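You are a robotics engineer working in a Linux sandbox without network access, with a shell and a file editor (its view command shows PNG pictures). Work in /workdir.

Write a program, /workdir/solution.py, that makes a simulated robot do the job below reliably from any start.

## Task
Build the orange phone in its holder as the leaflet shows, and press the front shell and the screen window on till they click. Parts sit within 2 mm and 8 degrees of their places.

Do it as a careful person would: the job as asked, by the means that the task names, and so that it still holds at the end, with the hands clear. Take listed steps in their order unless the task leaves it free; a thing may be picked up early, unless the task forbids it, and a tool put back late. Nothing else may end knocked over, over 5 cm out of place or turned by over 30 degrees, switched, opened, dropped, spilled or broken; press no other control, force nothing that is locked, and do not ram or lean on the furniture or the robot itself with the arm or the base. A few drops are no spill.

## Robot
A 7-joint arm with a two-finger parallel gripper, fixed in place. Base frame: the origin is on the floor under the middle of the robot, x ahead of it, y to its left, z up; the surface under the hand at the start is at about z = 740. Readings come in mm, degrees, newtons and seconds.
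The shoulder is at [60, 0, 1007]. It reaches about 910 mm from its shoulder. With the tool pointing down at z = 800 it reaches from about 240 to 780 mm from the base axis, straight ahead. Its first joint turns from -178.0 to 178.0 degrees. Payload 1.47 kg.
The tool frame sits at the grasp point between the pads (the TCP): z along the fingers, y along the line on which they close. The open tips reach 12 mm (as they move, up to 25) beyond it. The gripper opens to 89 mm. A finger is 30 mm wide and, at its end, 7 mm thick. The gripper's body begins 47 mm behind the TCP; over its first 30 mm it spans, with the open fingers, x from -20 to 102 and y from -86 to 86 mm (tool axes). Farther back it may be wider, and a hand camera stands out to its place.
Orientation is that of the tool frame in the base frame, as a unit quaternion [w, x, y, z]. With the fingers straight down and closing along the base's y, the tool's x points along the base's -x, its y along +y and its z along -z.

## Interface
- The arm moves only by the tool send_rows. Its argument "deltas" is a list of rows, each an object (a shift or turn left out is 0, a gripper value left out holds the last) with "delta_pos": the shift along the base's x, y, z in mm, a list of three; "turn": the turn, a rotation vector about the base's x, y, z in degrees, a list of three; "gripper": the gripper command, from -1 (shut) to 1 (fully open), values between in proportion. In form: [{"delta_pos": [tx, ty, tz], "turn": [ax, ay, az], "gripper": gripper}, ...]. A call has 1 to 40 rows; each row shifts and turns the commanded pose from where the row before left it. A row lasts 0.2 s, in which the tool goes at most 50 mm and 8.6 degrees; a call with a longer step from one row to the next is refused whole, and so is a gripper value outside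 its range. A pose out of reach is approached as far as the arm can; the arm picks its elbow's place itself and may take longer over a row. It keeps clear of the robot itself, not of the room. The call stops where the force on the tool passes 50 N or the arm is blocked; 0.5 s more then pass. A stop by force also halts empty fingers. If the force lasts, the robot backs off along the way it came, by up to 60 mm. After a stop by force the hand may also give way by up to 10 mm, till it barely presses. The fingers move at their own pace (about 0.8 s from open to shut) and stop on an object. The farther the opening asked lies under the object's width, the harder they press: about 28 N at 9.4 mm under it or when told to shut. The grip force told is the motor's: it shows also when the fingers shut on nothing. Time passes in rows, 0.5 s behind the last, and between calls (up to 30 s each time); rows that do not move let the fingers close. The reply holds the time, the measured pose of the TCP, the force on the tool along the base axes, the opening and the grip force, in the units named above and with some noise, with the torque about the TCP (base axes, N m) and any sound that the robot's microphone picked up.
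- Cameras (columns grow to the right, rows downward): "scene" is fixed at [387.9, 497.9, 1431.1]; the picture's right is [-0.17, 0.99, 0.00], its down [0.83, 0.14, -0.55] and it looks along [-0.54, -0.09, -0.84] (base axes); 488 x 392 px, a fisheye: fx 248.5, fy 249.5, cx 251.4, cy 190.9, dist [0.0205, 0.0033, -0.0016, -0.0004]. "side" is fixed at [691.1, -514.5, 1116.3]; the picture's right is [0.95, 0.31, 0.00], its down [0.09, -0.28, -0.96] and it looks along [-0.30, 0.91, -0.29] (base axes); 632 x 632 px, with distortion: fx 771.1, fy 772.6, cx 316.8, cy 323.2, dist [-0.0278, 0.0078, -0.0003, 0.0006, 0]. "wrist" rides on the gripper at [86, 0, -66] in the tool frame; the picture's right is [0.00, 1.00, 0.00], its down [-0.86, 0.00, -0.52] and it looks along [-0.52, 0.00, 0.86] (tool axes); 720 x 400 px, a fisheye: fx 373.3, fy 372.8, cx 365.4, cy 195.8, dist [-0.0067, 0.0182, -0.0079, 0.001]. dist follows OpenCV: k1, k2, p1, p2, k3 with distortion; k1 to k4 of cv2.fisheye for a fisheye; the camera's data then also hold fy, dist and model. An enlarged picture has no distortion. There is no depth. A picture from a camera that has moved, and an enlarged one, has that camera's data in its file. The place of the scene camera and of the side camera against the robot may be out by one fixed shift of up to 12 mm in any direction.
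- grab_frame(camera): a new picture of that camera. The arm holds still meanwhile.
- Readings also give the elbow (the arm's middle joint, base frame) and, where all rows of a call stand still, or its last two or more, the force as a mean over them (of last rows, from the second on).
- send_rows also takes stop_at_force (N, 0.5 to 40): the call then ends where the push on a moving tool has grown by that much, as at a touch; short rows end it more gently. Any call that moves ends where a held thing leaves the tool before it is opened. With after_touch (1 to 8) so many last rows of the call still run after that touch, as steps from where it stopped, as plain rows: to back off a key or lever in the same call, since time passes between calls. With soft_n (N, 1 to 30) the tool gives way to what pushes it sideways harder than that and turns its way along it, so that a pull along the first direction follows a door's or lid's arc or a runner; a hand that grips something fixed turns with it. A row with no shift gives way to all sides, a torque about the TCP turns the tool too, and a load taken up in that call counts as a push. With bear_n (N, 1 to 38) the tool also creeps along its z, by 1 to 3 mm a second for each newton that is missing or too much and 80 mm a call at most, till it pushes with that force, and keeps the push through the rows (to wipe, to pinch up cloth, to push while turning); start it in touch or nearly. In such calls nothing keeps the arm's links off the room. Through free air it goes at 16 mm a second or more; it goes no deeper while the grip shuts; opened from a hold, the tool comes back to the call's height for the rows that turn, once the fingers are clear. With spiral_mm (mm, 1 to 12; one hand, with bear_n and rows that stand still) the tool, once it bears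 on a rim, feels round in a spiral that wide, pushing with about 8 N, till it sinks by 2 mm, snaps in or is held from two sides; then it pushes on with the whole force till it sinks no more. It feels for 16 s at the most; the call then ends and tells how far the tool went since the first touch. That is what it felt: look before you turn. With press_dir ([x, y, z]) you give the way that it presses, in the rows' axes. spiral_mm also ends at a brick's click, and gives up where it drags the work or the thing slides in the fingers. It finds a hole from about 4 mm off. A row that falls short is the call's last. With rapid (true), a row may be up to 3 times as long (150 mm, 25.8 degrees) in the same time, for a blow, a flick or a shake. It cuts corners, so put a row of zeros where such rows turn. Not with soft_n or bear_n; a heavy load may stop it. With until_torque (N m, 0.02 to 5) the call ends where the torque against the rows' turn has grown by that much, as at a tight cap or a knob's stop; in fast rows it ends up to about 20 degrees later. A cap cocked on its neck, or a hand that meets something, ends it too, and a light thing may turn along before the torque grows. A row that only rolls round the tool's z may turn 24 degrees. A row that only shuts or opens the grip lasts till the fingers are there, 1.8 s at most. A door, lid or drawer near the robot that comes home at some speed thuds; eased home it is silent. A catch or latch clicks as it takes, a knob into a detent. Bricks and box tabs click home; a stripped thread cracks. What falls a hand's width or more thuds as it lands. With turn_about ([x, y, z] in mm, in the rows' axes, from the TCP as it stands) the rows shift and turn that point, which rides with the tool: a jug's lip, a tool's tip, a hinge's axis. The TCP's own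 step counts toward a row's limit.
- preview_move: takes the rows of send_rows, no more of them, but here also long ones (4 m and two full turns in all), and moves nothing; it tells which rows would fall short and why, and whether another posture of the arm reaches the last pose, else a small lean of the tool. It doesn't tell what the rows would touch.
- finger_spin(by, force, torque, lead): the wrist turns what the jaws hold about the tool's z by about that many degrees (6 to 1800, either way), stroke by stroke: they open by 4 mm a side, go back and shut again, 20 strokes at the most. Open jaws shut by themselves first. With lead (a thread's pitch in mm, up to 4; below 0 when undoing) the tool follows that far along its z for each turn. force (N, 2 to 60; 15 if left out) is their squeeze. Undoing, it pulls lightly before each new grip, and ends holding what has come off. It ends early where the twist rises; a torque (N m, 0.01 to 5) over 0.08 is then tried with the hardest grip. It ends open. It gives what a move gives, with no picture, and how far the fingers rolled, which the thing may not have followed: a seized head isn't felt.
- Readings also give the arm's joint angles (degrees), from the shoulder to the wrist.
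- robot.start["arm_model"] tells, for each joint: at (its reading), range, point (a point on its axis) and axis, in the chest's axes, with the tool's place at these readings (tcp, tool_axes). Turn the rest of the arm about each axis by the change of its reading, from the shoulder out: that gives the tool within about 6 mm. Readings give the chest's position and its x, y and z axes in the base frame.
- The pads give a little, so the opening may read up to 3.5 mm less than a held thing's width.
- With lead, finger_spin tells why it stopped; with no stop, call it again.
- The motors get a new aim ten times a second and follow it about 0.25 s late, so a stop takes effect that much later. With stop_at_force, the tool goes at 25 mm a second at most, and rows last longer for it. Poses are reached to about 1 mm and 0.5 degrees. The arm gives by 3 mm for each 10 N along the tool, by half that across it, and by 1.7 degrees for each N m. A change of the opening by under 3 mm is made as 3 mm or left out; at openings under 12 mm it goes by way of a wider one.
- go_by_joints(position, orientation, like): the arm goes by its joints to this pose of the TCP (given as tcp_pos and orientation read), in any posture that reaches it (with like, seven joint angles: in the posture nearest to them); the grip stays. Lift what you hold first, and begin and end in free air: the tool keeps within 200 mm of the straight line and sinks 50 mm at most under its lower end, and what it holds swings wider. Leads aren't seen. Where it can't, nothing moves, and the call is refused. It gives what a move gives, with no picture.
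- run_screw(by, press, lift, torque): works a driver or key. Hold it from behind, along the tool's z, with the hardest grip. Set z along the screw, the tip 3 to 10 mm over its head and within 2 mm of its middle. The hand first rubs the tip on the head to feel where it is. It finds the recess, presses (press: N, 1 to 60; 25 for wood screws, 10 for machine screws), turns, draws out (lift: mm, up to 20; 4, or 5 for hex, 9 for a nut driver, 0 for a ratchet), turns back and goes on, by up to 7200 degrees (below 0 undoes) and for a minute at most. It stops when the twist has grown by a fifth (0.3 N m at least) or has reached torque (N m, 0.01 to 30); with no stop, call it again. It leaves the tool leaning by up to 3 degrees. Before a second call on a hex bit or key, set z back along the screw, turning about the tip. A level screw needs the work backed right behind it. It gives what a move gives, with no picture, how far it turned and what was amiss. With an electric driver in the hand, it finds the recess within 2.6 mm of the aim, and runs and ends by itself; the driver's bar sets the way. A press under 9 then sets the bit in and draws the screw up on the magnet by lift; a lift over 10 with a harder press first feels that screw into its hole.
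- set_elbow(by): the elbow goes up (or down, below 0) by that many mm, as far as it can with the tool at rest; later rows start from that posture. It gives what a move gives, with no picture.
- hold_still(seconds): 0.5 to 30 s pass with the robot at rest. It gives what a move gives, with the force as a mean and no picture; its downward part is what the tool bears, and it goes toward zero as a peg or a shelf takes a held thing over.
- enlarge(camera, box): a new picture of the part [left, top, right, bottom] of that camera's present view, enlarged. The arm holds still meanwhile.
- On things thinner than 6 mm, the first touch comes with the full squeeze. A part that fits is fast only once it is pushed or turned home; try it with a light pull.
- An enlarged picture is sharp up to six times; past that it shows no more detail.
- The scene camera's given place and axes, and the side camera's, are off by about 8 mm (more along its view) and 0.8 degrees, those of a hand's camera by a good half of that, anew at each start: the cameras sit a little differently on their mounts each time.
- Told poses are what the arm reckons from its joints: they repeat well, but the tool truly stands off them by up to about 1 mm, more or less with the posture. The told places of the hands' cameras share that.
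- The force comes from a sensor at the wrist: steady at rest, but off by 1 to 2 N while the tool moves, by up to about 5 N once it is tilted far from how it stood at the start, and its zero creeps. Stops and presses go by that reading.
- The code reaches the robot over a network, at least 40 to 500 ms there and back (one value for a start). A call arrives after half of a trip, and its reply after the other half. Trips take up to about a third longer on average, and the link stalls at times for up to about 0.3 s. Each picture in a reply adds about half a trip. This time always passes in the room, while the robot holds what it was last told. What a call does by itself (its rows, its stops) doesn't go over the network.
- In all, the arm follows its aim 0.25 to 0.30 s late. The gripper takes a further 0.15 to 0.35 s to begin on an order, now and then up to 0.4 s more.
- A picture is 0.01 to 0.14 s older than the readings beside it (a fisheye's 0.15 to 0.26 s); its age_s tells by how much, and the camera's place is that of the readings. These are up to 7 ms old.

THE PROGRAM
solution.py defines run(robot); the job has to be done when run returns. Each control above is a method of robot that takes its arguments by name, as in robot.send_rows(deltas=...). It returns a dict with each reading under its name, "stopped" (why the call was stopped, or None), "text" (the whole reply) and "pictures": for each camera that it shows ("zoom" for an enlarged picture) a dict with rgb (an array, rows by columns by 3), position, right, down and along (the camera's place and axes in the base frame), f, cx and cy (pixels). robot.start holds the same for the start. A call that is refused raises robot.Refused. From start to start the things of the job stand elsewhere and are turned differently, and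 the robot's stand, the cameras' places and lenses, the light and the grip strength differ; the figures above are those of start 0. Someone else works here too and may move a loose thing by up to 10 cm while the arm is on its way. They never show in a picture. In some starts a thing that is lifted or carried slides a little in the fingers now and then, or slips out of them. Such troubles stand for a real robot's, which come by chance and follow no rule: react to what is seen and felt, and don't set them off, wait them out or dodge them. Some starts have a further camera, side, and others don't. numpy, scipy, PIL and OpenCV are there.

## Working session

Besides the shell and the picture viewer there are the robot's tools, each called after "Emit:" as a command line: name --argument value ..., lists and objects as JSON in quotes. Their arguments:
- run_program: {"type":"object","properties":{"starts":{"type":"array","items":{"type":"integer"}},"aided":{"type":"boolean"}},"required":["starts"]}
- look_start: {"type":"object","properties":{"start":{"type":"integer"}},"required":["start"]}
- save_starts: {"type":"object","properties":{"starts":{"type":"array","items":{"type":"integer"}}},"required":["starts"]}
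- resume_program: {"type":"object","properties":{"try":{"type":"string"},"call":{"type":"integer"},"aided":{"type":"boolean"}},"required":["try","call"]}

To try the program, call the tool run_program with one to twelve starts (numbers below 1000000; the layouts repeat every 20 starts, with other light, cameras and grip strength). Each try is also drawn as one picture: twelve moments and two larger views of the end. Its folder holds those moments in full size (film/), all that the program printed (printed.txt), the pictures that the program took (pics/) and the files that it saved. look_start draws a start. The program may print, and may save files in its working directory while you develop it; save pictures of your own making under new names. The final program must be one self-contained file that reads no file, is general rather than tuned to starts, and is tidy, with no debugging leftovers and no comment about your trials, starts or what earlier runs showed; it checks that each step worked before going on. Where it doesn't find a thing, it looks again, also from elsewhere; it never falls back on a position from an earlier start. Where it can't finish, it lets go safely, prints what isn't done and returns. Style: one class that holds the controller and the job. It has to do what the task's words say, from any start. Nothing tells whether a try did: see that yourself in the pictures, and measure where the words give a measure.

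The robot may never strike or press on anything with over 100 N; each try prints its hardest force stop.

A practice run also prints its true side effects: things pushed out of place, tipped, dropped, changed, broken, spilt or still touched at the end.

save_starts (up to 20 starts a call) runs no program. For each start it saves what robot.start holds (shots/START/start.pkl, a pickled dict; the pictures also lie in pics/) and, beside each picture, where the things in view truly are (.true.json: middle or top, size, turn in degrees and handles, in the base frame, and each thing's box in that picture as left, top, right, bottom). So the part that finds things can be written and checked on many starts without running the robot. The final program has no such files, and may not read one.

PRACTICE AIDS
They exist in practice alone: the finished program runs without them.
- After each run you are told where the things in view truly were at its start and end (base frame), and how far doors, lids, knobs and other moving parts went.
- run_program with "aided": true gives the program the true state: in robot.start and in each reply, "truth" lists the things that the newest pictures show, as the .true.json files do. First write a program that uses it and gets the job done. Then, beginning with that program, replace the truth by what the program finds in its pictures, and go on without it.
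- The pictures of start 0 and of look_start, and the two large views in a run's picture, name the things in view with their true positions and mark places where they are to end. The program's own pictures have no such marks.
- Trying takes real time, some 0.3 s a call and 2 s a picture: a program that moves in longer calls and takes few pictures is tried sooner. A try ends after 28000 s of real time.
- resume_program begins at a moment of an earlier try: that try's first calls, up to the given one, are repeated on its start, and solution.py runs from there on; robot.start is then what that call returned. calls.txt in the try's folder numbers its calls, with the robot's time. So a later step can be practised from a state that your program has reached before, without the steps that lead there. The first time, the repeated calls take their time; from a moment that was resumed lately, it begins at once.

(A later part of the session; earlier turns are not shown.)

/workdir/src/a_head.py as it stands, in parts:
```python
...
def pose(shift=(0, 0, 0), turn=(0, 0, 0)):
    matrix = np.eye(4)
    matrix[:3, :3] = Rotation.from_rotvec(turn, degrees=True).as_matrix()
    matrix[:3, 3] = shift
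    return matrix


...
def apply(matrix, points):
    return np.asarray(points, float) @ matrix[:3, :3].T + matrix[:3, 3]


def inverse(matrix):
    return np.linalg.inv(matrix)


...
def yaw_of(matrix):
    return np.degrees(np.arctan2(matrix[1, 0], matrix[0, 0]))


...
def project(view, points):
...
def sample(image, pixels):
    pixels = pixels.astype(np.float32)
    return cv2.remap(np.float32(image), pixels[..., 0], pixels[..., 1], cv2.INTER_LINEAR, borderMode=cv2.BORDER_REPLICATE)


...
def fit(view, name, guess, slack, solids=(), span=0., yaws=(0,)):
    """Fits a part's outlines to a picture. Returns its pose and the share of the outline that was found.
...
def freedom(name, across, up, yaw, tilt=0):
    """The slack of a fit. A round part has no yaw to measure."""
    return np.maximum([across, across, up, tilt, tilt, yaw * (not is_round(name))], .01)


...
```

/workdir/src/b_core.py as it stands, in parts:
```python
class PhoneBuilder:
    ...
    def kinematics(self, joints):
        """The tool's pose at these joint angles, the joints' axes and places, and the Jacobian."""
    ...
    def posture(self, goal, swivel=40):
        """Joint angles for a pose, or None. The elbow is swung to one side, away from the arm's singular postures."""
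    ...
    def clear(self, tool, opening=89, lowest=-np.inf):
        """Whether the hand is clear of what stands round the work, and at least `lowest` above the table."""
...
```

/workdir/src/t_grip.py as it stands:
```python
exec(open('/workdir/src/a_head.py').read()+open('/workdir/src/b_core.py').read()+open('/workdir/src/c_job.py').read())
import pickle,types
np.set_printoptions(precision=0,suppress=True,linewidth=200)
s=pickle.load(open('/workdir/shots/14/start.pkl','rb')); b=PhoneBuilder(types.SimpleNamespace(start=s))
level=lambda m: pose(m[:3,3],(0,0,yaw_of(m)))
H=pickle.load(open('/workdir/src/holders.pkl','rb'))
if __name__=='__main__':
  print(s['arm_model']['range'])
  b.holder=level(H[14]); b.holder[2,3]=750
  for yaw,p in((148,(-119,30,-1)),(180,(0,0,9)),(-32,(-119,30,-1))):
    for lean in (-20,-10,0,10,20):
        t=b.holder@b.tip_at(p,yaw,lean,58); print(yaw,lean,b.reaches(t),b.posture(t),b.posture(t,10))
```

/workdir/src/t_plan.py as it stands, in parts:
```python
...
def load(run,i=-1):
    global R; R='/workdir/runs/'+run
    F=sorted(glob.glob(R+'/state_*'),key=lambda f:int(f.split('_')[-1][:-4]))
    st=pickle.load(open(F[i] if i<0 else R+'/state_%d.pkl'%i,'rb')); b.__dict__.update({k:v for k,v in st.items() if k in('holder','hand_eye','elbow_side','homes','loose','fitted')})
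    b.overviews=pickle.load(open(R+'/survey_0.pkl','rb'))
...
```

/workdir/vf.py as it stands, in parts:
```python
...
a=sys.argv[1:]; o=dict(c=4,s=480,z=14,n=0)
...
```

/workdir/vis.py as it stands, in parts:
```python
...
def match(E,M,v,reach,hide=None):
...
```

```bash
cd /workdir && awk '/fit#213 earpiece/{f=1} f' runs/033_start1148/log.txt | grep -v "^      [0-9]* \|state\|NOSW\|fit#" | cut -c1-150 | head -100; grep -n "heard" runs/033_start1148/log.txt | cut -c1-250
```

```text
   check False
RECOVER earpiece
   arrivals#636 ['[13.69 -14.10]', '[-18.42 -10.71]', '[-12.72 -15.27]']
   cand earpiece [('0.54', '[-89.67 -101.88]', -89), ('0.51', '[-124.64 -106.46]', 1), ('0.48', '[-95.12 -42.59]', 30)]
   arrivals#638 ['[165.40 -89.96]', '[103.68 -89.87]', '[226.54 -91.73]', '[226.52 -42.92]', '[165.09 -38.02]']
EXAMINE [165.38 -90.36 1.21][0.00 0.00 0.00] 3.5
   recognise 0.36 end [166.26 -90.68 1.07][0.00 0.00 -90.08]
   examine None
EXAMINE [104.93 -90.28 1.21][0.00 0.00 0.00] 3.5
   recognise 0.38 end [106.16 -90.38 1.06][0.00 0.00 -90.26]
   examine None
EXAMINE [225.25 -92.09 1.21][0.00 0.00 0.00] 3.5
   recognise 0.44 end [226.00 -92.62 1.21][0.00 0.00 0.03]
   examine None
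EXAMINE [225.24 -44.29 1.21][0.00 0.00 0.00] 3.5
   recognise 0.42 end [226.02 -44.37 1.21][0.00 0.00 -90.13]
   examine None
   cand earpiece [('0.42', '[132.05 -7.99]', -20), ('0.39', '[212.24 -123.46]', 0), ('0.39', '[224.82 -28.33]', 10)]
   arrivals#650 ['[161.13 97.41]', '[103.71 -93.38]', '[127.96 15.39]', '[165.43 -93.24]', '[172.62 130.24]']
EXAMINE [161.21 95.55 2.22][0.00 0.00 0.00] 3.5
   recognise 0.29 end [164.05 91.60 2.23][0.00 0.00 -0.07]
   examine None
EXAMINE [104.96 -91.03 1.21][0.00 0.00 0.00] 3.5
   recognise 0.35 end [106.31 -90.69 1.26][0.00 0.00 -89.97]
   examine None
EXAMINE [128.71 15.50 1.21][0.00 0.00 0.00] 3.5
   recognise 0.30 side [128.94 15.21 1.21][0.00 0.00 0.06]
   examine None
EXAMINE [165.41 -90.89 1.21][0.00 0.00 0.00] 3.5
   recognise 0.36 end [166.32 -90.65 1.21][0.00 0.00 -89.77]
   examine None
   cand earpiece [('0.41', '[225.57 -26.58]', 0), ('0.41', '[212.93 -120.94]', 10), ('0.41', '[129.04 -2.22]', -20)]
   arrivals#660 ['[-205.95 -2.47]']
EXAMINE [-205.95 -2.47 -4.78][0.00 0.00 0.00] 3.5
   recognise 0.04 side [-205.85 -2.80 -4.78][0.00 0.00 -0.71]
   examine None
   cand earpiece [('0.63', '[-94.63 -107.90]', 0), ('0.61', '[-125.79 -108.33]', 1), ('0.54', '[-115.59 -108.20]', 0)]
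   arrivals#668 ['[-108.52 -179.13]', '[-123.98 -60.07]', '[-201.32 88.23]', '[-200.07 -178.80]', '[-215.45 71.02]']
EXAMINE [-108.52 -179.13 -4.80][0.00 0.00 0.00] 3.5
   recognise 0.30 side [-109.62 -181.50 -4.79][0.00 0.00 0.75]
   examine None
EXAMINE [-125.03 -55.62 2.21][0.00 0.00 0.00] 3.5
   recognise 0.53 side [-125.96 -57.54 2.22][0.00 0.00 0.79]
   examine ('side', '[-125.97 -57.64 3.21][0.00 0.00 0.79]')
RESCUE ('earpiece', 'side') [-125.97 -57.64 3.21][0.00 0.00 0.79] 0
   grips [(0, 20, 0, '0.5'), (-180, 20, 0, '0.5'), (-180, 32, 0, '0.5'), (-180, 45, 0, '0.5'), (0, 10, 0, '0.5')]
   touch False tip 1.08 proud -15.72
RELEASE call keys
EXAMINE [-125.97 -57.64 3.21][0.00 0.00 0.79] 8
   recognise 0.52 side [-132.11 -54.91 3.23][0.00 0.00 -88.57]
   examine ('side', '[-132.15 -54.74 -4.79][0.00 0.00 -88.57]')
RESCUE ('earpiece', 'side') [-132.15 -54.74 -4.79][0.00 0.00 -88.57] 1
   grips [(-210, 20, 0, '0.8'), (-210, 10, 0, '0.5'), (-210, 32, 0, '3.2'), (-195, 10, 0, '4.4'), (-240, 20, 0, '1.4')]
   touch True tip -4.51 proud -21.31
RELEASE call keys
EXAMINE [-132.15 -54.74 -4.79][0.00 0.00 -88.57] 8
   recognise 0.47 end [-126.77 -61.03 -4.61][0.00 0.00 -88.39]
   examine None
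EXAMINE [-132.15 -54.74 -4.79][0.00 0.00 -88.57] 18
   recognise 0.51 back [-120.32 -58.97 -4.81][-0.00 0.01 -172.82]
   examine ('back', '[-120.53 -58.38 3.21][-0.00 0.01 -172.82]')
RESCUE ('earpiece', 'back') [-120.53 -58.38 3.21][-0.00 0.01 -172.82] 0
   grips [(0, 20, 0, '0.5'), (-180, 20, 0, '0.5'), (0, 32, 0, '0.5'), (-180, 32, 0, '0.5'), (0, 45, 0, '0.5')]
   touch True tip 1.47 proud -15.33
RELEASE call keys
EXAMINE [-120.53 -58.38 3.21][-0.00 0.01 -172.82] 8
   recognise 0.66 side [-119.20 -54.65 3.22][-0.00 0.01 -172.45]
   examine ('side', '[-119.18 -54.58 -4.79][-0.00 0.01 -172.45]')
RESCUE ('earpiece', 'side') [-119.18 -54.58 -4.79][-0.00 0.01 -172.45] 0
   grips []
   touch True tip -1.19 proud -17.99
RELEASE call keys
   drag True [-119.18 -46.58 -4.79][-0.00 0.01 -172.45]
EXAMINE [-119.18 -46.58 -4.79][-0.00 0.01 -172.45] 8
   recognise 0.59 back [-119.62 -54.68 -4.66][-0.00 0.01 -174.44]
   examine ('back', '[-119.61 -53.17 -4.79][-0.00 0.01 -174.44]')
RESCUE ('earpiece', 'back') [-119.61 -53.17 -4.79][-0.00 0.01 -174.44] 0
   grips []
   touch True tip -1.69 proud -18.49
RELEASE call keys
   drag True [-131.61 -53.17 -4.79][-0.00 0.01 -174.44]
EXAMINE [-131.61 -53.17 -4.79][-0.00 0.01 -174.44] 8
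   recognise 0.58 side [-126.55 -55.10 -4.70][0.00 -0.00 93.10]
   examine ('side', '[-126.54 -55.61 3.21][0.00 -0.00 93.10]')
RESCUE ('earpiece', 'side') [-126.54 -55.61 3.21][0.00 -0.00 93.10] 0
   grips [(0, 20, 0, '0.5'), (-180, 20, 0, '0.5'), (0, 32, 0, '0.5'), (-180, 32, 0, '0.5'), (0, 45, 0, '0.5')]
   touch True tip 3.88 proud -12.91
RELEASE call keys
EXAMINE [-126.54 -55.61 3.21][0.00 -0.00 93.10] 8
   recognise 0.56 side [-126.61 -55.53 3.21][0.00 -0.00 93.04]
   examine ('side', '[-126.62 -55.40 -4.79][0.00 -0.00 93.04]')
RESCUE ('earpiece', 'side') [-126.62 -55.40 -4.79][0.00 -0.00 93.04] 1
   grips []
   drag False [-126.62 -55.40 -4.79][0.00 -0.00 93.04]
EXAMINE [-126.54 -55.61 3.21][0.00 -0.00 93.10] 18
   recognise 0.51 back [-125.03 -55.38 3.64][0.00 -0.00 93.12]
   examine ('back', '[-125.03 -55.27 -4.79][0.00 -0.00 93.12]')
RESCUE ('earpiece', 'back') [-125.03 -55.27 -4.79][0.00 -0.00 93.12] 0
   grips []
   drag False [-125.03 -55.27 -4.79][0.00 -0.00 93.12]
```

View /workdir/runs/033_start1148/film.png

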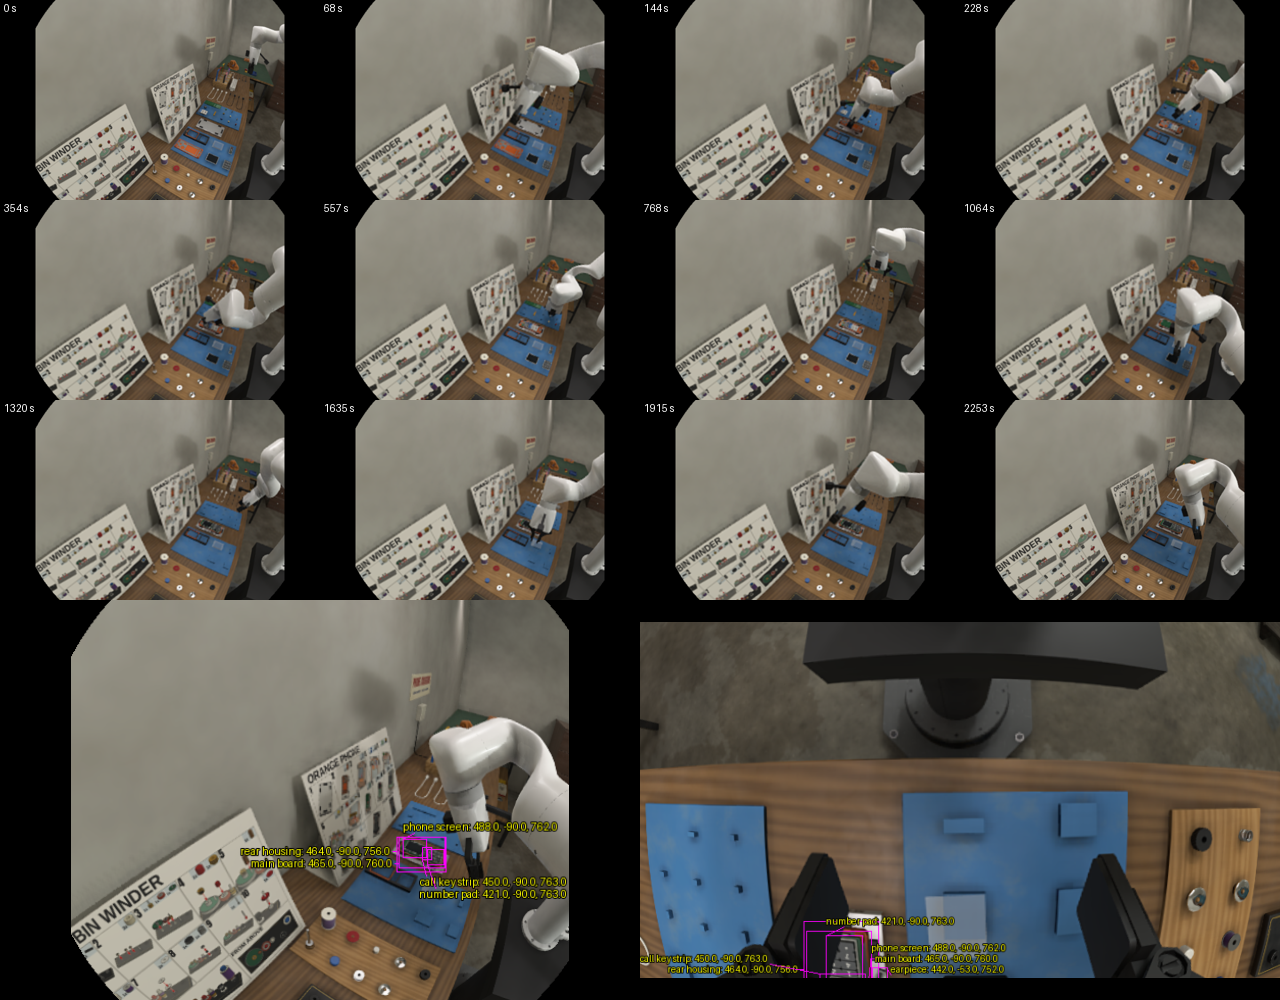

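```bash
cd /workdir && cat vf.py; ls runs/033_start1148/img01[6-9]* runs/033_start1148/img02[01]*; python - <<'E'
import cv2,numpy as np
I=[cv2.resize(cv2.imread('/workdir/runs/033_start1148/img%04d.jpg'%k),(500,500)) for k in (165,167,179,181,197,210)]
cv2.imwrite('/workdir/v/a.png',np.vstack([np.hstack(I[:3]),np.hstack(I[3:])]))
E
awk '/fit#164 /{f=1} /fit#168 /{f=0} f' runs/033_start1148/log.txt | cut -c1-200
```

```text
# vf.py run fitnumbers... [-c cols] [-s size] [-z margin] [-n]
import sys,pickle,os
exec(open('/workdir/src/a_head.py').read())
a=sys.argv[1:]; o=dict(c=4,s=480,z=14,n=0)
for k in list(o):
    if '-'+k in a: i=a.index('-'+k); o[k]=int(a[i+1]); del a[i:i+2]
tiles=[]; run=None
for x in a:
    if not x.split(',')[0].isdigit(): run=x; continue
    ns=[int(t) for t in x.split(',')]; ds=[pickle.load(open('/workdir/runs/%s/fit%04d.pkl'%(run,n),'rb')) for n in ns]
    d=ds[0]; v=d['view']; im=cv2.imread('/workdir/runs/%s/img%04d.jpg'%(run,v['id']))[:,:,::-1]; v['image']=im
    w,l,h=SIZES[d['name']]; P=project(v,apply(d['M'],[(x*(w/2+o['z']),y*(l/2+o['z']),z) for x in(-1,1) for y in(-1,1) for z in(0,h)])).clip(0,im.shape[0])
    half=np.ptp(P,axis=0).max()/2; mid=(P.min(0)+P.max(0))/2; k=o['s']/(2*half)
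    A=np.array([[k,0,-(mid[0]-half)*k],[0,k,-(mid[1]-half)*k]]); t=cv2.warpAffine(np.ascontiguousarray(im[:,:,::-1]),A,(o['s'],o['s']),flags=cv2.INTER_CUBIC)
    t=(255*(t/255.)**.75).astype(np.uint8)
    for d,col in zip(ds,[(0,255,0),(255,0,255),(0,255,255)]):
        if o['n']: break
        ol=outline_of(d['name']); eye=v['camera'][:3,3]; near=((apply(inverse(d['M']),eye)[:2]-ol[:,:2])*ol[:,2:4]).sum(1)>0
        pl=apply(d['M'],np.c_[ol[:,:2],np.where(near,ol[:,5],ol[:,4])]); hid=hidden(pl,eye,d['solids'])
        for p,hh in zip(project(v,pl)@A[:,:2].T+A[:,2],hid): cv2.circle(t,tuple((p*4).astype(int).tolist()),4,(0,0,255) if hh else col,-1,shift=2)
    cv2.putText(t,'%s #%s %s %.2f'%(run.split('start')[1],x,ds[0]['name'],ds[0]['f']),(4,16),0,.5,(0,255,255),1); tiles.append(t)
while len(tiles)%o['c']: tiles.append(tiles[0]*0)
cv2.imwrite('/workdir/v/a.png',np.vstack([np.hstack(tiles[i:i+o['c']]) for i in range(0,len(tiles),o['c'])]))
runs/033_start1148/img0160.jpg
runs/033_start1148/img0162.jpg
runs/033_start1148/img0163.jpg
runs/033_start1148/img0164.jpg
runs/033_start1148/img0165.jpg
runs/033_start1148/img0167.jpg
runs/033_start1148/img0168.jpg
runs/033_start1148/img0171.jpg
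runs/033_start1148/img0175.jpg
runs/033_start1148/img0177.jpg
runs/033_start1148/img0179.jpg
runs/033_start1148/img0181.jpg
runs/033_start1148/img0184.jpg
runs/033_start1148/img0187.jpg
runs/033_start1148/img0191.jpg
runs/033_start1148/img0193.jpg
runs/033_start1148/img0195.jpg
runs/033_start1148/img0197.jpg
runs/033_start1148/img0200.jpg
runs/033_start1148/img0201.jpg
runs/033_start1148/img0203.jpg
runs/033_start1148/img0204.jpg
runs/033_start1148/img0205.jpg
runs/033_start1148/img0207.jpg
runs/033_start1148/img0209.jpg
runs/033_start1148/img0210.jpg
runs/033_start1148/img0211.jpg
runs/033_start1148/img0213.jpg
runs/033_start1148/img0214.jpg
runs/033_start1148/img0218.jpg
   fit#164 holder f=0.00 d=[0.00 -0.00 0.00] [0.00 0.00 -0.00] at [0.00 -0.00 0.00] [0.00 0.00 -0.00]
      510 send t=1033.7 p=[524.5, -90.3, 795.7] F=[-1.4, 0.2, -1.2] o=14.8   
      511 send t=1035.3 p=[525.0, -89.9, 793.6] F=[-1.6, 0.3, -1.2] o=14.8   
      512 send t=1037.4 p=[524.8, -90.2, 790.5] F=[-1.5, 0.2, -1.1] o=14.8   
   touch False part-seat [0.32 -0.01 0.62] [0.36 0.04 -0.30]
   insert True
RELEASE earpiece
      513 send t=1038.7 p=[524.7, -90.0, 790.5] F=[-1.5, 0.3, -0.8] o=20.0   
      514 send t=1040.1 p=[524.7, -89.5, 808.3] F=[-1.6, 0.3, -1.3] o=20.0   
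CHECK earpiece
   state 514
      515 send t=1043.7 p=[524.3, -90.6, 806.1] F=[-1.8, 0.3, -1.3] o=88.8 [69, 39, -76, 141, 102, 35, -86]  
   fit#165 holder f=1.00 d=[-0.14 0.10 0.17] [0.00 0.00 -0.02] at [-0.14 0.10 0.17] [0.00 0.00 -0.02]
   fit#166 contacts f=0.00 d=[0.00 -0.00 0.00] [0.00 -0.00 -0.00] at [-0.37 0.22 8.40] [0.00 0.00 -0.37]
   fit#167 earpiece f=1.00 d=[0.06 0.07 -0.00] [0.00 0.00 -0.09] at [0.06 58.79 9.50] [0.00 0.00 -0.46]
      518 send t=1046.0 p=[524.1, -89.8, 805.4] F=[-1.6, 0.2, -1.5] o=0.0   
      519 send t=1047.4 p=[524.4, -89.9, 796.8] F=[-1.6, 0.2, -1.3] o=0.0   
      520 send t=1050.7 p=[524.5, -89.9, 792.0] F=[-1.7, 0.3, -0.8] o=0.0  T14 
   touch True tip 13.01 proud -0.49
      521 send t=1052.3 p=[524.3, -90.2, 808.0] F=[-1.7, -0.2, -1.4] o=0.0   
   check True
=> earpiece True off [0.06 0.07] picks 1 touches 1 t=1052 real 61
ASSEMBLE screen
   state 521
      522 send t=1056.8 p=[460.4, 12.5, 938.8] F=[-0.7, 0.2, -0.8] o=88.8 [109, 50, -116, 141, 53, 63, -38]  
INSPECT screen
      524 send t=1064.0 p=[374.6, 62.8, 800.7] F=[0.7, 0.2, 0.0] o=88.8 [100, 83, -97, 143, 73, 96, 136]  
```

View /workdir/v/a.png

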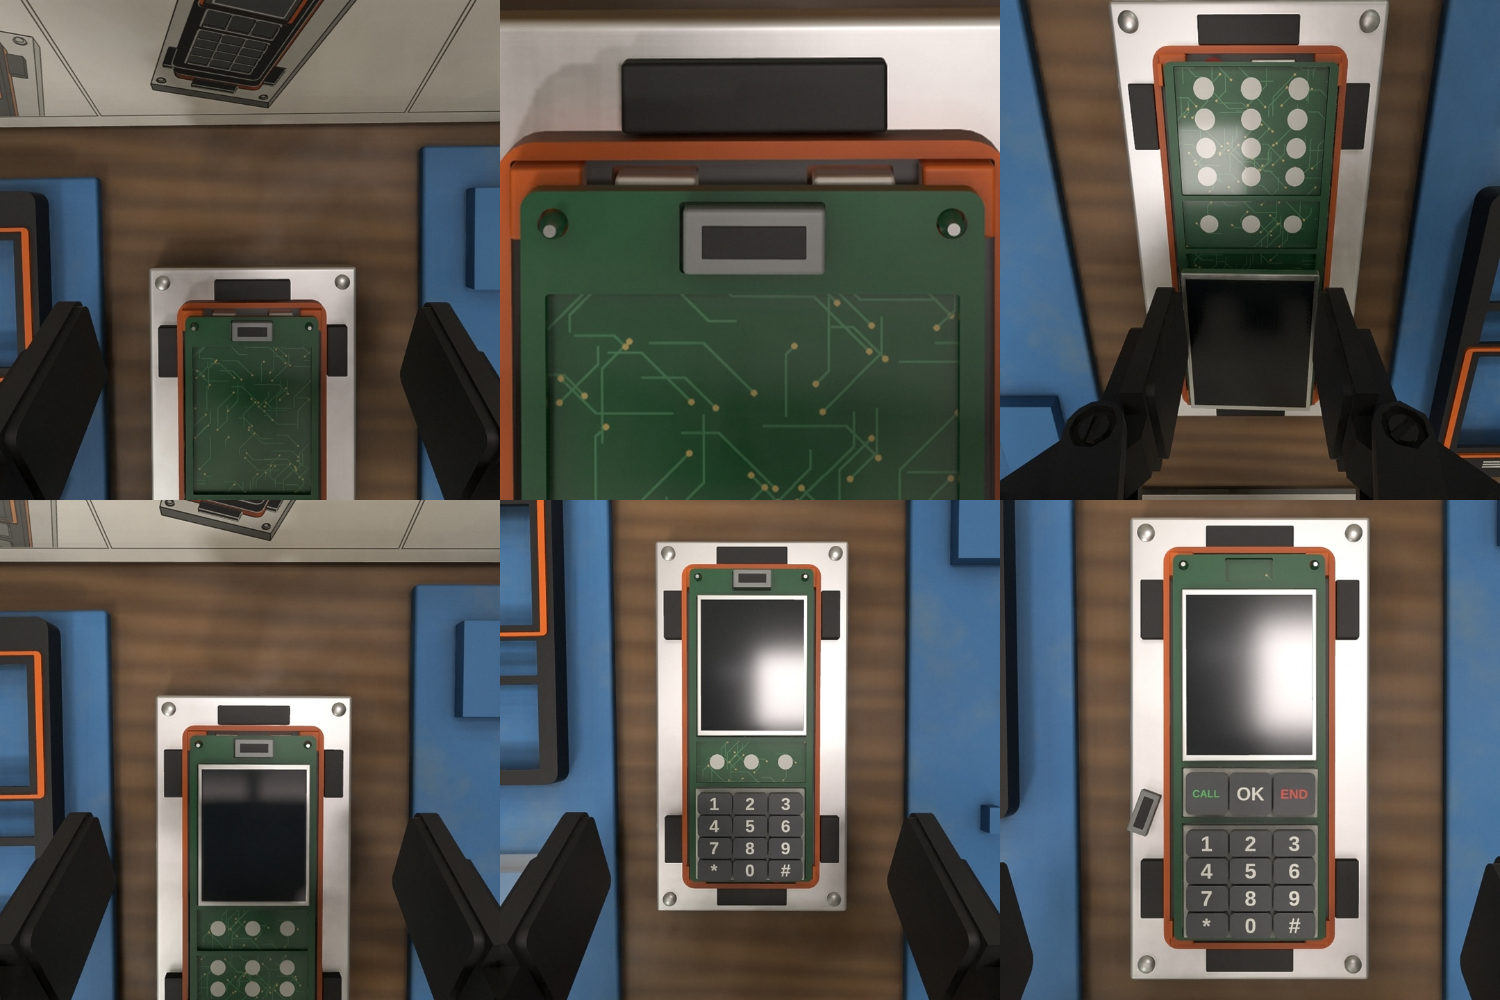

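```bash
cd /workdir && python - <<'E'
import cv2,numpy as np,pickle
I=[cv2.resize(cv2.imread('/workdir/runs/033_start1148/img%04d.jpg'%k),(450,450)) for k in (205,207)]
S=pickle.load(open('/workdir/runs/033_start1148/survey_636.pkl','rb'))
I=[cv2.resize(S[0]['image'][:,:,::-1],(450,450))]+I
cv2.imwrite('/workdir/v/a.png',np.hstack(I))
E
awk '/fit#199 /{f=1} /fit#210 /{f=0} f' runs/033_start1148/log.txt | grep -v "fit#" | cut -c1-140 | sed -n '1,14p;38,75p'
```

```text
      582 send t=1192.0 p=[420.5, -89.7, 802.4] F=[0.1, 0.0, -0.4] o=0.0   
      583 send t=1193.4 p=[420.6, -89.7, 794.7] F=[0.1, 0.0, -0.3] o=0.0   
      584 send t=1196.3 p=[420.7, -89.9, 791.0] F=[0.2, -0.2, 0.1] o=0.0  T12 
   touch True tip 16.78 proud 0.20
      585 send t=1197.9 p=[420.5, -89.7, 806.5] F=[0.1, 0.1, -0.5] o=0.0   
   check True
=> number pad True off [-0.39 -0.07] picks 1 touches 1 t=1198 real 67
ASSEMBLE call keys
   state 585
      586 send t=1199.4 p=[420.3, -89.5, 926.6] F=[0.1, 0.1, -0.4] o=0.0   
      587 go_b t=1201.9 p=[420.8, -89.5, 926.6] F=[0.0, 0.1, -0.2] o=0.0 [91, 45, -115, 138, 43, 71, -49]  
      588 send t=1205.9 p=[404.7, -34.0, 939.4] F=[-0.7, 0.1, -0.4] o=88.8 [110, 58, -126, 150, 54, 69, -48]  
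INSPECT call keys
      590 send t=1213.1 p=[303.6, -30.5, 804.6] F=[1.3, 0.3, 0.2] o=88.8 [90, 88, -98, 149, 65, 102, 118]  
      614 send t=1257.4 p=[446.6, -90.1, 794.4] F=[1.2, 0.1, 0.2] o=41.2   
      615 send t=1259.2 p=[445.9, -89.2, 794.5] F=[1.2, 0.0, 0.1] o=41.2   
      616 send t=1261.0 p=[445.9, -89.1, 794.5] F=[1.3, 0.0, 0.1] o=41.2   
      617 send t=1262.8 p=[446.3, -90.1, 794.5] F=[1.2, 0.1, 0.1] o=41.2   
      618 send t=1264.9 p=[446.3, -90.3, 791.2] F=[1.3, 0.1, 0.1] o=41.2   
   touch False part-seat [0.60 -0.06 0.28] [-0.47 0.07 -0.09]
   insert True
RELEASE call keys
      619 send t=1266.1 p=[446.3, -90.3, 791.2] F=[1.2, 0.1, 0.2] o=46.4   
      620 send t=1267.5 p=[446.5, -89.9, 809.0] F=[1.1, 0.0, 0.2] o=46.4   
CHECK call keys
   state 620
      621 send t=1275.4 p=[449.2, -89.6, 809.0] F=[-1.8, 0.2, -1.2] o=88.4 [87, -6, -113, 164, -32, -15, 6]  
      624 send t=1278.2 p=[449.6, -90.3, 802.6] F=[0.2, 0.1, 0.0] o=0.0   
      625 send t=1279.6 p=[450.0, -90.0, 794.8] F=[0.2, 0.1, 0.0] o=0.0   
      626 send t=1282.3 p=[449.6, -90.3, 791.1] F=[0.2, 0.2, -0.1] o=0.0  T11 
   touch True tip 16.80 proud 0.01
      627 send t=1283.9 p=[450.2, -91.3, 807.5] F=[0.1, 0.1, -0.4] o=0.0   
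   check True
=> call keys True off [0.52 -0.15] picks 1 touches 1 t=1284 real 68
REVIEW
      628 send t=1285.4 p=[449.5, -90.9, 920.5] F=[0.1, 0.3, -0.2] o=0.0   
      629 go_b t=1287.6 p=[449.9, -90.7, 920.5] F=[0.2, 0.2, -0.5] o=0.0 [84, 42, -108, 133, 43, 69, -47]  
      630 send t=1291.8 p=[426.9, -89.0, 846.9] F=[-1.7, 0.0, -1.3] o=88.8 [105, 36, -111, 160, 94, 34, -85]  
```

View /workdir/v/a.png

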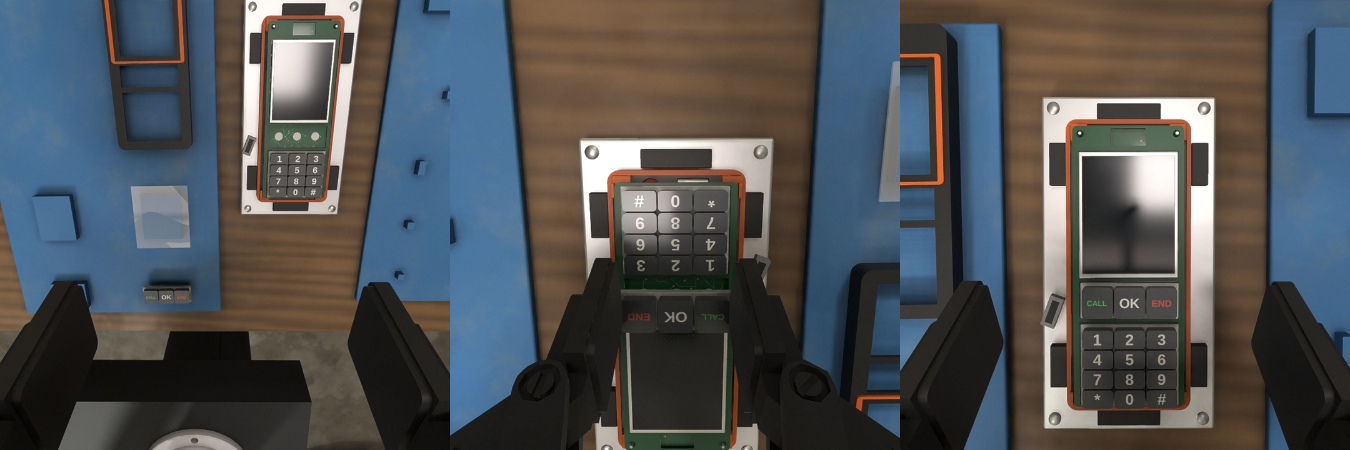

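```bash
cd /workdir && python - <<'E'
import pickle
exec(open('/workdir/src/a_head.py').read())
R='/workdir/runs/033_start1148/'
T=[]
for k in (165,181,197,207):
    d=pickle.load(open(R+'fit%04d.pkl'%k,'rb')); v=d['view']; v['image']=cv2.imread(R+'img%04d.jpg'%k)[:,:,::-1].astype(np.float32)
    H=d['M']; g=H@pose((0,58.9,9.5)); M,f=fit(v,'earpiece',g,freedom('earpiece',3,0,5),(),3,(-4,0,4)); print(k,f,(inverse(H)@M)[:3,3],yaw_of(inverse(H)@M))
    t=np.arange(-30,30,.15); G=np.stack([*np.meshgrid(t,58-t[100:300]),np.full((200,400),11.4)],-1); T.append(sample(v['image'],project(v,apply(H,G)))[:,:,::-1])
cv2.imwrite('/workdir/v/a.png',np.vstack([np.hstack(T[:2]),np.hstack(T[2:])]))
E
awk '/fit#196 /{f=1} /fit#197 /{f=0} f' runs/033_start1148/log.txt | grep -v "fit#" | cut -c1-140; grep -l "REVIEW" runs/*/log.txt | wc -l; for f in $(grep -l REVIEW runs/*/log.txt); do awk -v f=$f '/^REVIEW/{r=1} /^ASSEMBLE/{r=0} r&&/^(CHECK|RECOVER)/{print f,$0}' $f; done
```

```text
165 0.7978598234112888 [1.38350164e-02 5.88845900e+01 9.49987435e+00] -0.35842033658929406
181 0.8191480657558199 [ 0.16236439 58.99433446  9.49982596] -0.16241248984894513
197 0.6701452696789233 [ 0.14144982 58.89687389  9.49987731] -0.10107669540662996
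207 0.16089461002238808 [-0.17967185 58.24796643  9.4999764 ] 0.19000239049365739
      575 send t=1172.7 p=[416.6, -89.0, 797.0] F=[1.3, 0.2, 0.1] o=40.0   
      576 send t=1174.3 p=[416.9, -89.6, 794.4] F=[1.3, 0.1, 0.1] o=40.0   
      577 send t=1177.4 p=[417.1, -89.3, 790.8] F=[1.1, 0.2, 0.6] o=40.0  T11 
   touch True part-seat [-0.25 -0.09 -0.26] [-0.11 -0.11 -0.16]
   insert True
RELEASE number pad
      578 send t=1178.7 p=[417.1, -89.3, 790.8] F=[1.3, 0.1, 0.1] o=45.2   
      579 send t=1180.1 p=[417.1, -89.4, 808.3] F=[1.1, 0.2, 0.0] o=45.2   
CHECK number pad
   state 579
      580 send t=1187.9 p=[420.4, -89.2, 809.7] F=[-1.8, 0.1, -1.4] o=88.4 [142, 0, -176, 165, -58, -19, 26]  
22
runs/029_start1064/log.txt CHECK earpiece
runs/029_start1064/log.txt CHECK call keys
runs/033_start1148/log.txt CHECK earpiece
runs/033_start1148/log.txt RECOVER earpiece[ WARN:0@0.614] global loadsave.cpp:1063 imwrite_ Unsupported depth image for selected encoder is fallbacked to CV_8U.
```

View /workdir/v/a.png

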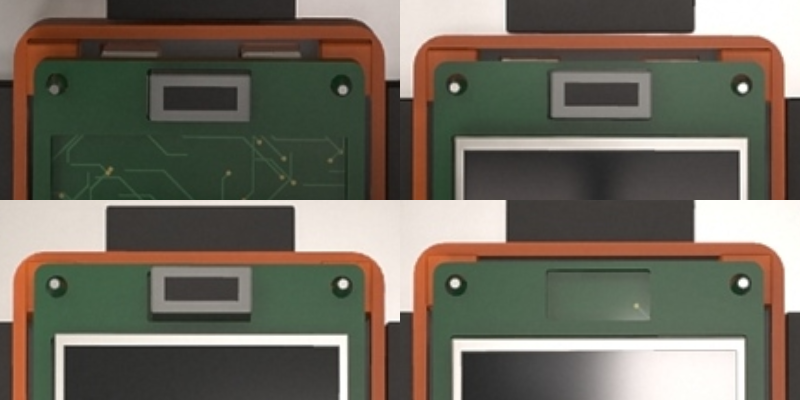

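```bash
cd /workdir/src && cat > t_sing.py <<'E'
exec(open('/workdir/src/t_grip.py').read().split("if __name__")[0])
import glob,sys,ast
for f in sorted(sum((glob.glob('/workdir/runs/%s*/log.txt'%a) for a in sys.argv[1:]),[])):
    S=[];n=0
    for l in open(f):
        m=re.match(r'\s+(\d+) send t=\S+ p=(\[.*?\]) F=\[.*?\] o=\S+ (\[.*?\])',l)
        n+='go_b' in l
        if m and ast.literal_eval(m[2])[2]<830:
            j=np.array(ast.literal_eval(m[3]),float); S.append((np.linalg.svd(b.kinematics(j)[3],compute_uv=False)[-1],abs(j[1]),abs(j[5])))
    S=np.array(S); print(f.split('/')[3],len(S),'swings',n,'sig<.05/.08/.12',[(S[:,0]<t).sum() for t in(.05,.08,.12)],'j2<10',(S[:,1]<10).sum(),'j6<12',(S[:,2]<12).sum())
E
python t_sing.py 033 029 | sed 's/np.int64//g'
```

```text
029_start1060 91 swings 14 sig<.05/.08/.12 [(0), (2), (3)] j2<10 3 j6<12 17
029_start1061 110 swings 13 sig<.05/.08/.12 [(0), (1), (3)] j2<10 0 j6<12 9
029_start1062 86 swings 13 sig<.05/.08/.12 [(0), (0), (5)] j2<10 0 j6<12 10
029_start1063 51 swings 9 sig<.05/.08/.12 [(0), (0), (0)] j2<10 0 j6<12 0
029_start1064 114 swings 27 sig<.05/.08/.12 [(1), (5), (15)] j2<10 8 j6<12 22Traceback (most recent call last):
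  File "/workdir/src/t_sing.py", line 10, in <module>
    S=np.array(S); print(f.split('/')[3],len(S),'swings',n,'sig<.05/.08/.12',[(S[:,0]<t).sum() for t in(.05,.08,.12)],'j2<10',(S[:,1]<10).sum(),'j6<12',(S[:,2]<12).sum())
                                                                               ~^^^^^
IndexError: too many indices for array: array is 1-dimensional, but 2 were indexed
```

```bash
cd /workdir/src && sed -i 's/S=\[\];n=0/S=[(1,90,90)];n=0/' t_sing.py; python t_sing.py 033 029 | sed 's/np.int64//g' | tail -n +6; python - <<'E'
import pickle
s=pickle.load(open('/workdir/shots/14/start.pkl','rb')); print(s['arm_model']['range'])
E
grep -h "leaflet" -i /workdir/shots/8/*.json /workdir/shots/8/pics/*.true.json 2>/dev/null | head -3 | cut -c1-300; python - <<'E'
import json,glob
for f in glob.glob('/workdir/shots/8/**/*scene*.true.json',recursive=True):
    T=json.load(open(f)); T=T['things'] if isinstance(T,dict) else T
    print([t['name'] for t in T])
E
```

```text
029_start1065 1 swings 5 sig<.05/.08/.12 [(0), (0), (0)] j2<10 0 j6<12 0
029_start1066 84 swings 25 sig<.05/.08/.12 [(0), (0), (1)] j2<10 1 j6<12 7
029_start1067 88 swings 14 sig<.05/.08/.12 [(0), (0), (0)] j2<10 0 j6<12 0
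029_start1068 83 swings 31 sig<.05/.08/.12 [(1), (5), (10)] j2<10 5 j6<12 6
029_start1069 84 swings 9 sig<.05/.08/.12 [(0), (1), (3)] j2<10 1 j6<12 8
029_start1070 106 swings 34 sig<.05/.08/.12 [(0), (0), (0)] j2<10 0 j6<12 0
029_start1071 96 swings 12 sig<.05/.08/.12 [(1), (1), (5)] j2<10 0 j6<12 10
033_start1140 118 swings 17 sig<.05/.08/.12 [(0), (1), (7)] j2<10 0 j6<12 11
033_start1141 84 swings 10 sig<.05/.08/.12 [(0), (1), (1)] j2<10 1 j6<12 8
033_start1142 84 swings 17 sig<.05/.08/.12 [(0), (0), (6)] j2<10 0 j6<12 11
033_start1143 87 swings 6 sig<.05/.08/.12 [(0), (0), (0)] j2<10 0 j6<12 0
033_start1144 85 swings 27 sig<.05/.08/.12 [(1), (4), (8)] j2<10 8 j6<12 8
033_start1145 83 swings 27 sig<.05/.08/.12 [(1), (2), (4)] j2<10 4 j6<12 6
033_start1146 94 swings 35 sig<.05/.08/.12 [(0), (0), (1)] j2<10 4 j6<12 5
033_start1147 88 swings 14 sig<.05/.08/.12 [(0), (0), (0)] j2<10 0 j6<12 0
033_start1148 165 swings 81 sig<.05/.08/.12 [(2), (8), (16)] j2<10 10 j6<12 18
033_start1149 88 swings 10 sig<.05/.08/.12 [(1), (1), (1)] j2<10 1 j6<12 5
033_start1150 91 swings 9 sig<.05/.08/.12 [(0), (0), (0)] j2<10 0 j6<12 0
033_start1151 84 swings 13 sig<.05/.08/.12 [(0), (1), (4)] j2<10 0 j6<12 8
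[[-175.0, 175.0], [-116.0, 118.0], [-175.0, 175.0], [-3.0, 181.0], [-175.0, 175.0], [-95.0, 178.0], [-175.0, 175.0]]
['rear housing', 'phone cell', 'ringer', 'vibrator motor', 'rear camera', 'torch diode', 'torch diode', 'earphone connector', 'aerial strip', 'charging connector', 'mouthpiece capsule', 'main board', 'phone screen', 'earpiece', 'call key strip', 'number pad']
```

```bash
cd /workdir/src && cat > t_sw.py <<'E'
exec(open('/workdir/src/t_plan.py').read().split("if __name__=='__main__':\n    load")[0])
import ast,sys
for run in sys.argv[1:]:
  load(run); seen=[]
  for l in open(R+'/log.txt'):
    if 'NOSWING' in l and l not in seen and len(seen)<5:
        seen.append(l); J=np.array(ast.literal_eval(l.split('NOSWING')[1].strip())); T=b.kinematics(J)[0]; print(run,J,(inverse(b.holder)@T)[:3,3])
        for sw in (40,25,10,-25):
            P=b.posture(T,sw)
            if P is None: print('  ',sw,None); continue
            S=[b.kinematics(j)[0] for j in np.linspace(J,P,14)]
            print('  ',sw,P.round(),''.join('.X'[not b.clear(s,lowest=35)] for s in S),''.join('.X'[not b.clear(s)] for s in S),(inverse(b.holder)@S[6])[:3,3])
E
python t_sw.py 033_start1145 033_start1140
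```

```text
033_start1145 [  4.1 -15.7 -27.  159.9  12.7  11.4 -35.2] [ -0.4 -27.8 115.9]
   40 [  86.   43. -108.  153.   81.   48.  -80.] ...XXXXXXXX... .............. [ -13.7 -124.5   -9. ]
   25 [  97.   28. -116.  154.   71.   34.  -76.] ...XXXXXXXX... .............. [-14.7 -91.9  11.5]
   10 [ 124.   16. -142.  156.   55.   21.  -66.] ....XXXXXX.... .............. [-16.4 -72.   24.7]
   -25 [-145.   27.  112.  157.  -44.   16.    6.] ....XXXXXXXX.. .............. [  5.2 -93.6   4.5]
033_start1145 [ 16.1 -12.7 -33.9 158.9  38.6   4.  -56.9] [  0.2 -13.4 110.6]
   40 [  84.   42. -105.  153.   90.   46.  -88.] ...XXXXXXXX... .............. [ -8.5 -96.2  -1.1]
   25 [  92.   27. -111.  153.   84.   32.  -87.] ....XXXXXX.... .............. [ -8.6 -68.8  21. ]
   10 [ 116.   14. -132.  154.   74.   18.  -82.] .....XXXX..... .............. [ -8.6 -49.2  38.4]
   -25 [-137.   26.  101.  157.  -55.    7.   13.] .....XXXXXX... .............. [ 15.2 -58.3  17.5]
033_start1145 [-12.6 -28.9 -23.7 156.5  14.9  25.4 -48.2] [ 64.  -57.6 195.3]
   40 [  77.   51. -124.  150.   76.   67.  -89.] ....XXXXXX.... .............. [  12.4 -153.5   11.8]
   25 [  95.   37. -135.  151.   65.   51.  -83.] ....XXXXXX.... .............. [  17.  -126.9   24.1]
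   10 [ 122.   28. -158.  153.   50.   37.  -74.] .....XXXX..... .............. [  19.8 -115.1   25.9]
   -25 None
033_start1145 [ -9.3 -33.3 -26.9 159.    6.7  26.  -41. ] [ 49.8 -65.3 195.9]
   40 [  81.   53. -127.  152.   75.   67.  -87.] ....XXXXXX.... .............. [  -6.7 -174.3    6.4]
   25 [  99.   39. -138.  154.   64.   51.  -81.] ....XXXXXX.... .............. [  -2.9 -147.1   14.4]
   10 [ 125.   31. -160.  156.   49.   38.  -71.] ....XXXXXX.... .............. [  -0.4 -135.9   13.1]
   -25 None
033_start1145 [-158.4   78.9  140.2  143.3  -40.2   76.1   -1.8] [  59.4 -151.3  338.2]
   40 None
   25 [  70.   61. -151.  140.   56.   97.  -88.] ...XXXXXXXX... .....X........ [-225.  -422.2   26.5]
   10 [ 104.   50. -167.  143.   40.   76.  -73.] ...XXXXXXX.... ....XX........ [-165.1 -470.2  -16.8]
   -25 None
033_start1140 [-109.    41.9  135.1  171.6  -52.3   30.1   29.9] [ -70.4 -164.9  106.8]
   40 None
   25 None
   10 None
   -25 None
```

```bash
cd /workdir && cat > t_sc.py <<'E'
import glob,re,sys,numpy as np
T={};F={}
for f in sorted(sum((glob.glob('/workdir/runs/%s*/log.txt'%a) for a in sys.argv[1:]),[])):
    tr=None
    for l in open(f):
        if l.startswith('RECOVER'): name=l[8:].strip()
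        if l.startswith('EXAMINE'): tr=None
        if 'TRUE' in l: tr=np.array(re.findall(r'\[(.*?)\]',l)[0].split(),float)
        if 'recognise' in l: s=float(l.split()[1]); look=l.split()[2]; p=np.array(re.findall(r'\[(.*?)\]',l)[0].split(),float)
        if l.startswith('   examine') and 's' in dir() and s is not None:
            ok=tr is not None and np.linalg.norm(tr[:2]-p[:2])<7
            if ok or 'None' not in l: (T if ok else F).setdefault((name,look=='top'),[]).append(('%.2f'%s)[1:]+('x' if 'None' in l else ''))
            s=None
for k in sorted(T): print('T',k,' '.join(sorted(x for x in T[k] if x[:3]>'.30' and x[:3]<'.80')),len(T[k]))
for k in sorted(F): print('F',k,' '.join(sorted(F[k])))
E
python t_sc.py 030 031 032
```

```text
T ('aerial', False)  9
T ('aerial', True)  4
T ('board', True) .58 .58 .60 .61 .61 .61 .61 .63 .65 .66 .71 .72 .73 .75 .76 .76 .76 .76 .76 .76 .76 .77 .77 .78 .78 .78 .79 .79 .79 187
T ('call keys', True)  6
T ('camera', False)  7
T ('camera', True)  4
T ('cell', True)  32
T ('charging connector', False)  5
T ('charging connector', True)  2
T ('earphone connector', False) .61 .63 .64 .64 .67 .69 .69 .69 .71 .72 .72 .73 .74 .75 .78 17
T ('earphone connector', True)  4
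T ('earpiece', False) .79 7
T ('earpiece', True)  2
T ('left diode', False) .78 3
T ('left diode', True)  2
T ('motor', False) .68 3
T ('motor', True)  7
T ('mouthpiece', False)  2
T ('mouthpiece', True)  1
T ('number pad', True) .74 .75 4
T ('right diode', False)  2
T ('right diode', True)  3
T ('ringer', False) .31x .31x .32x .32x .32x .32x .33x .33x .33x .34x .34x .35x .51 .54 .59 .73 .78 .79 .79 70
T ('ringer', True) .62 36
T ('screen', True) .74 .75 7
F ('earphone connector', False) .75 .75
F ('earpiece', False) .51 .51 .54 .55 .57 .58 .58 .60 .62 .63 .65 .75 .79
F ('left diode', False) .78
F ('motor', False) .52 .53 .53 .54 .54 .55 .55 .55 .55 .56 .56 .56 .57 .59 .59 .59
F ('motor', True) .58 .62 .64 .64
F ('window', True) .00 .00 .00 .00 .00 .00 .00 .00 .00 .00 .00 .00 .00 .00 .00 .00 .00 .00 .00 .00 .00 .00 .00 .00 .00 .73 .93 .97 .98
```

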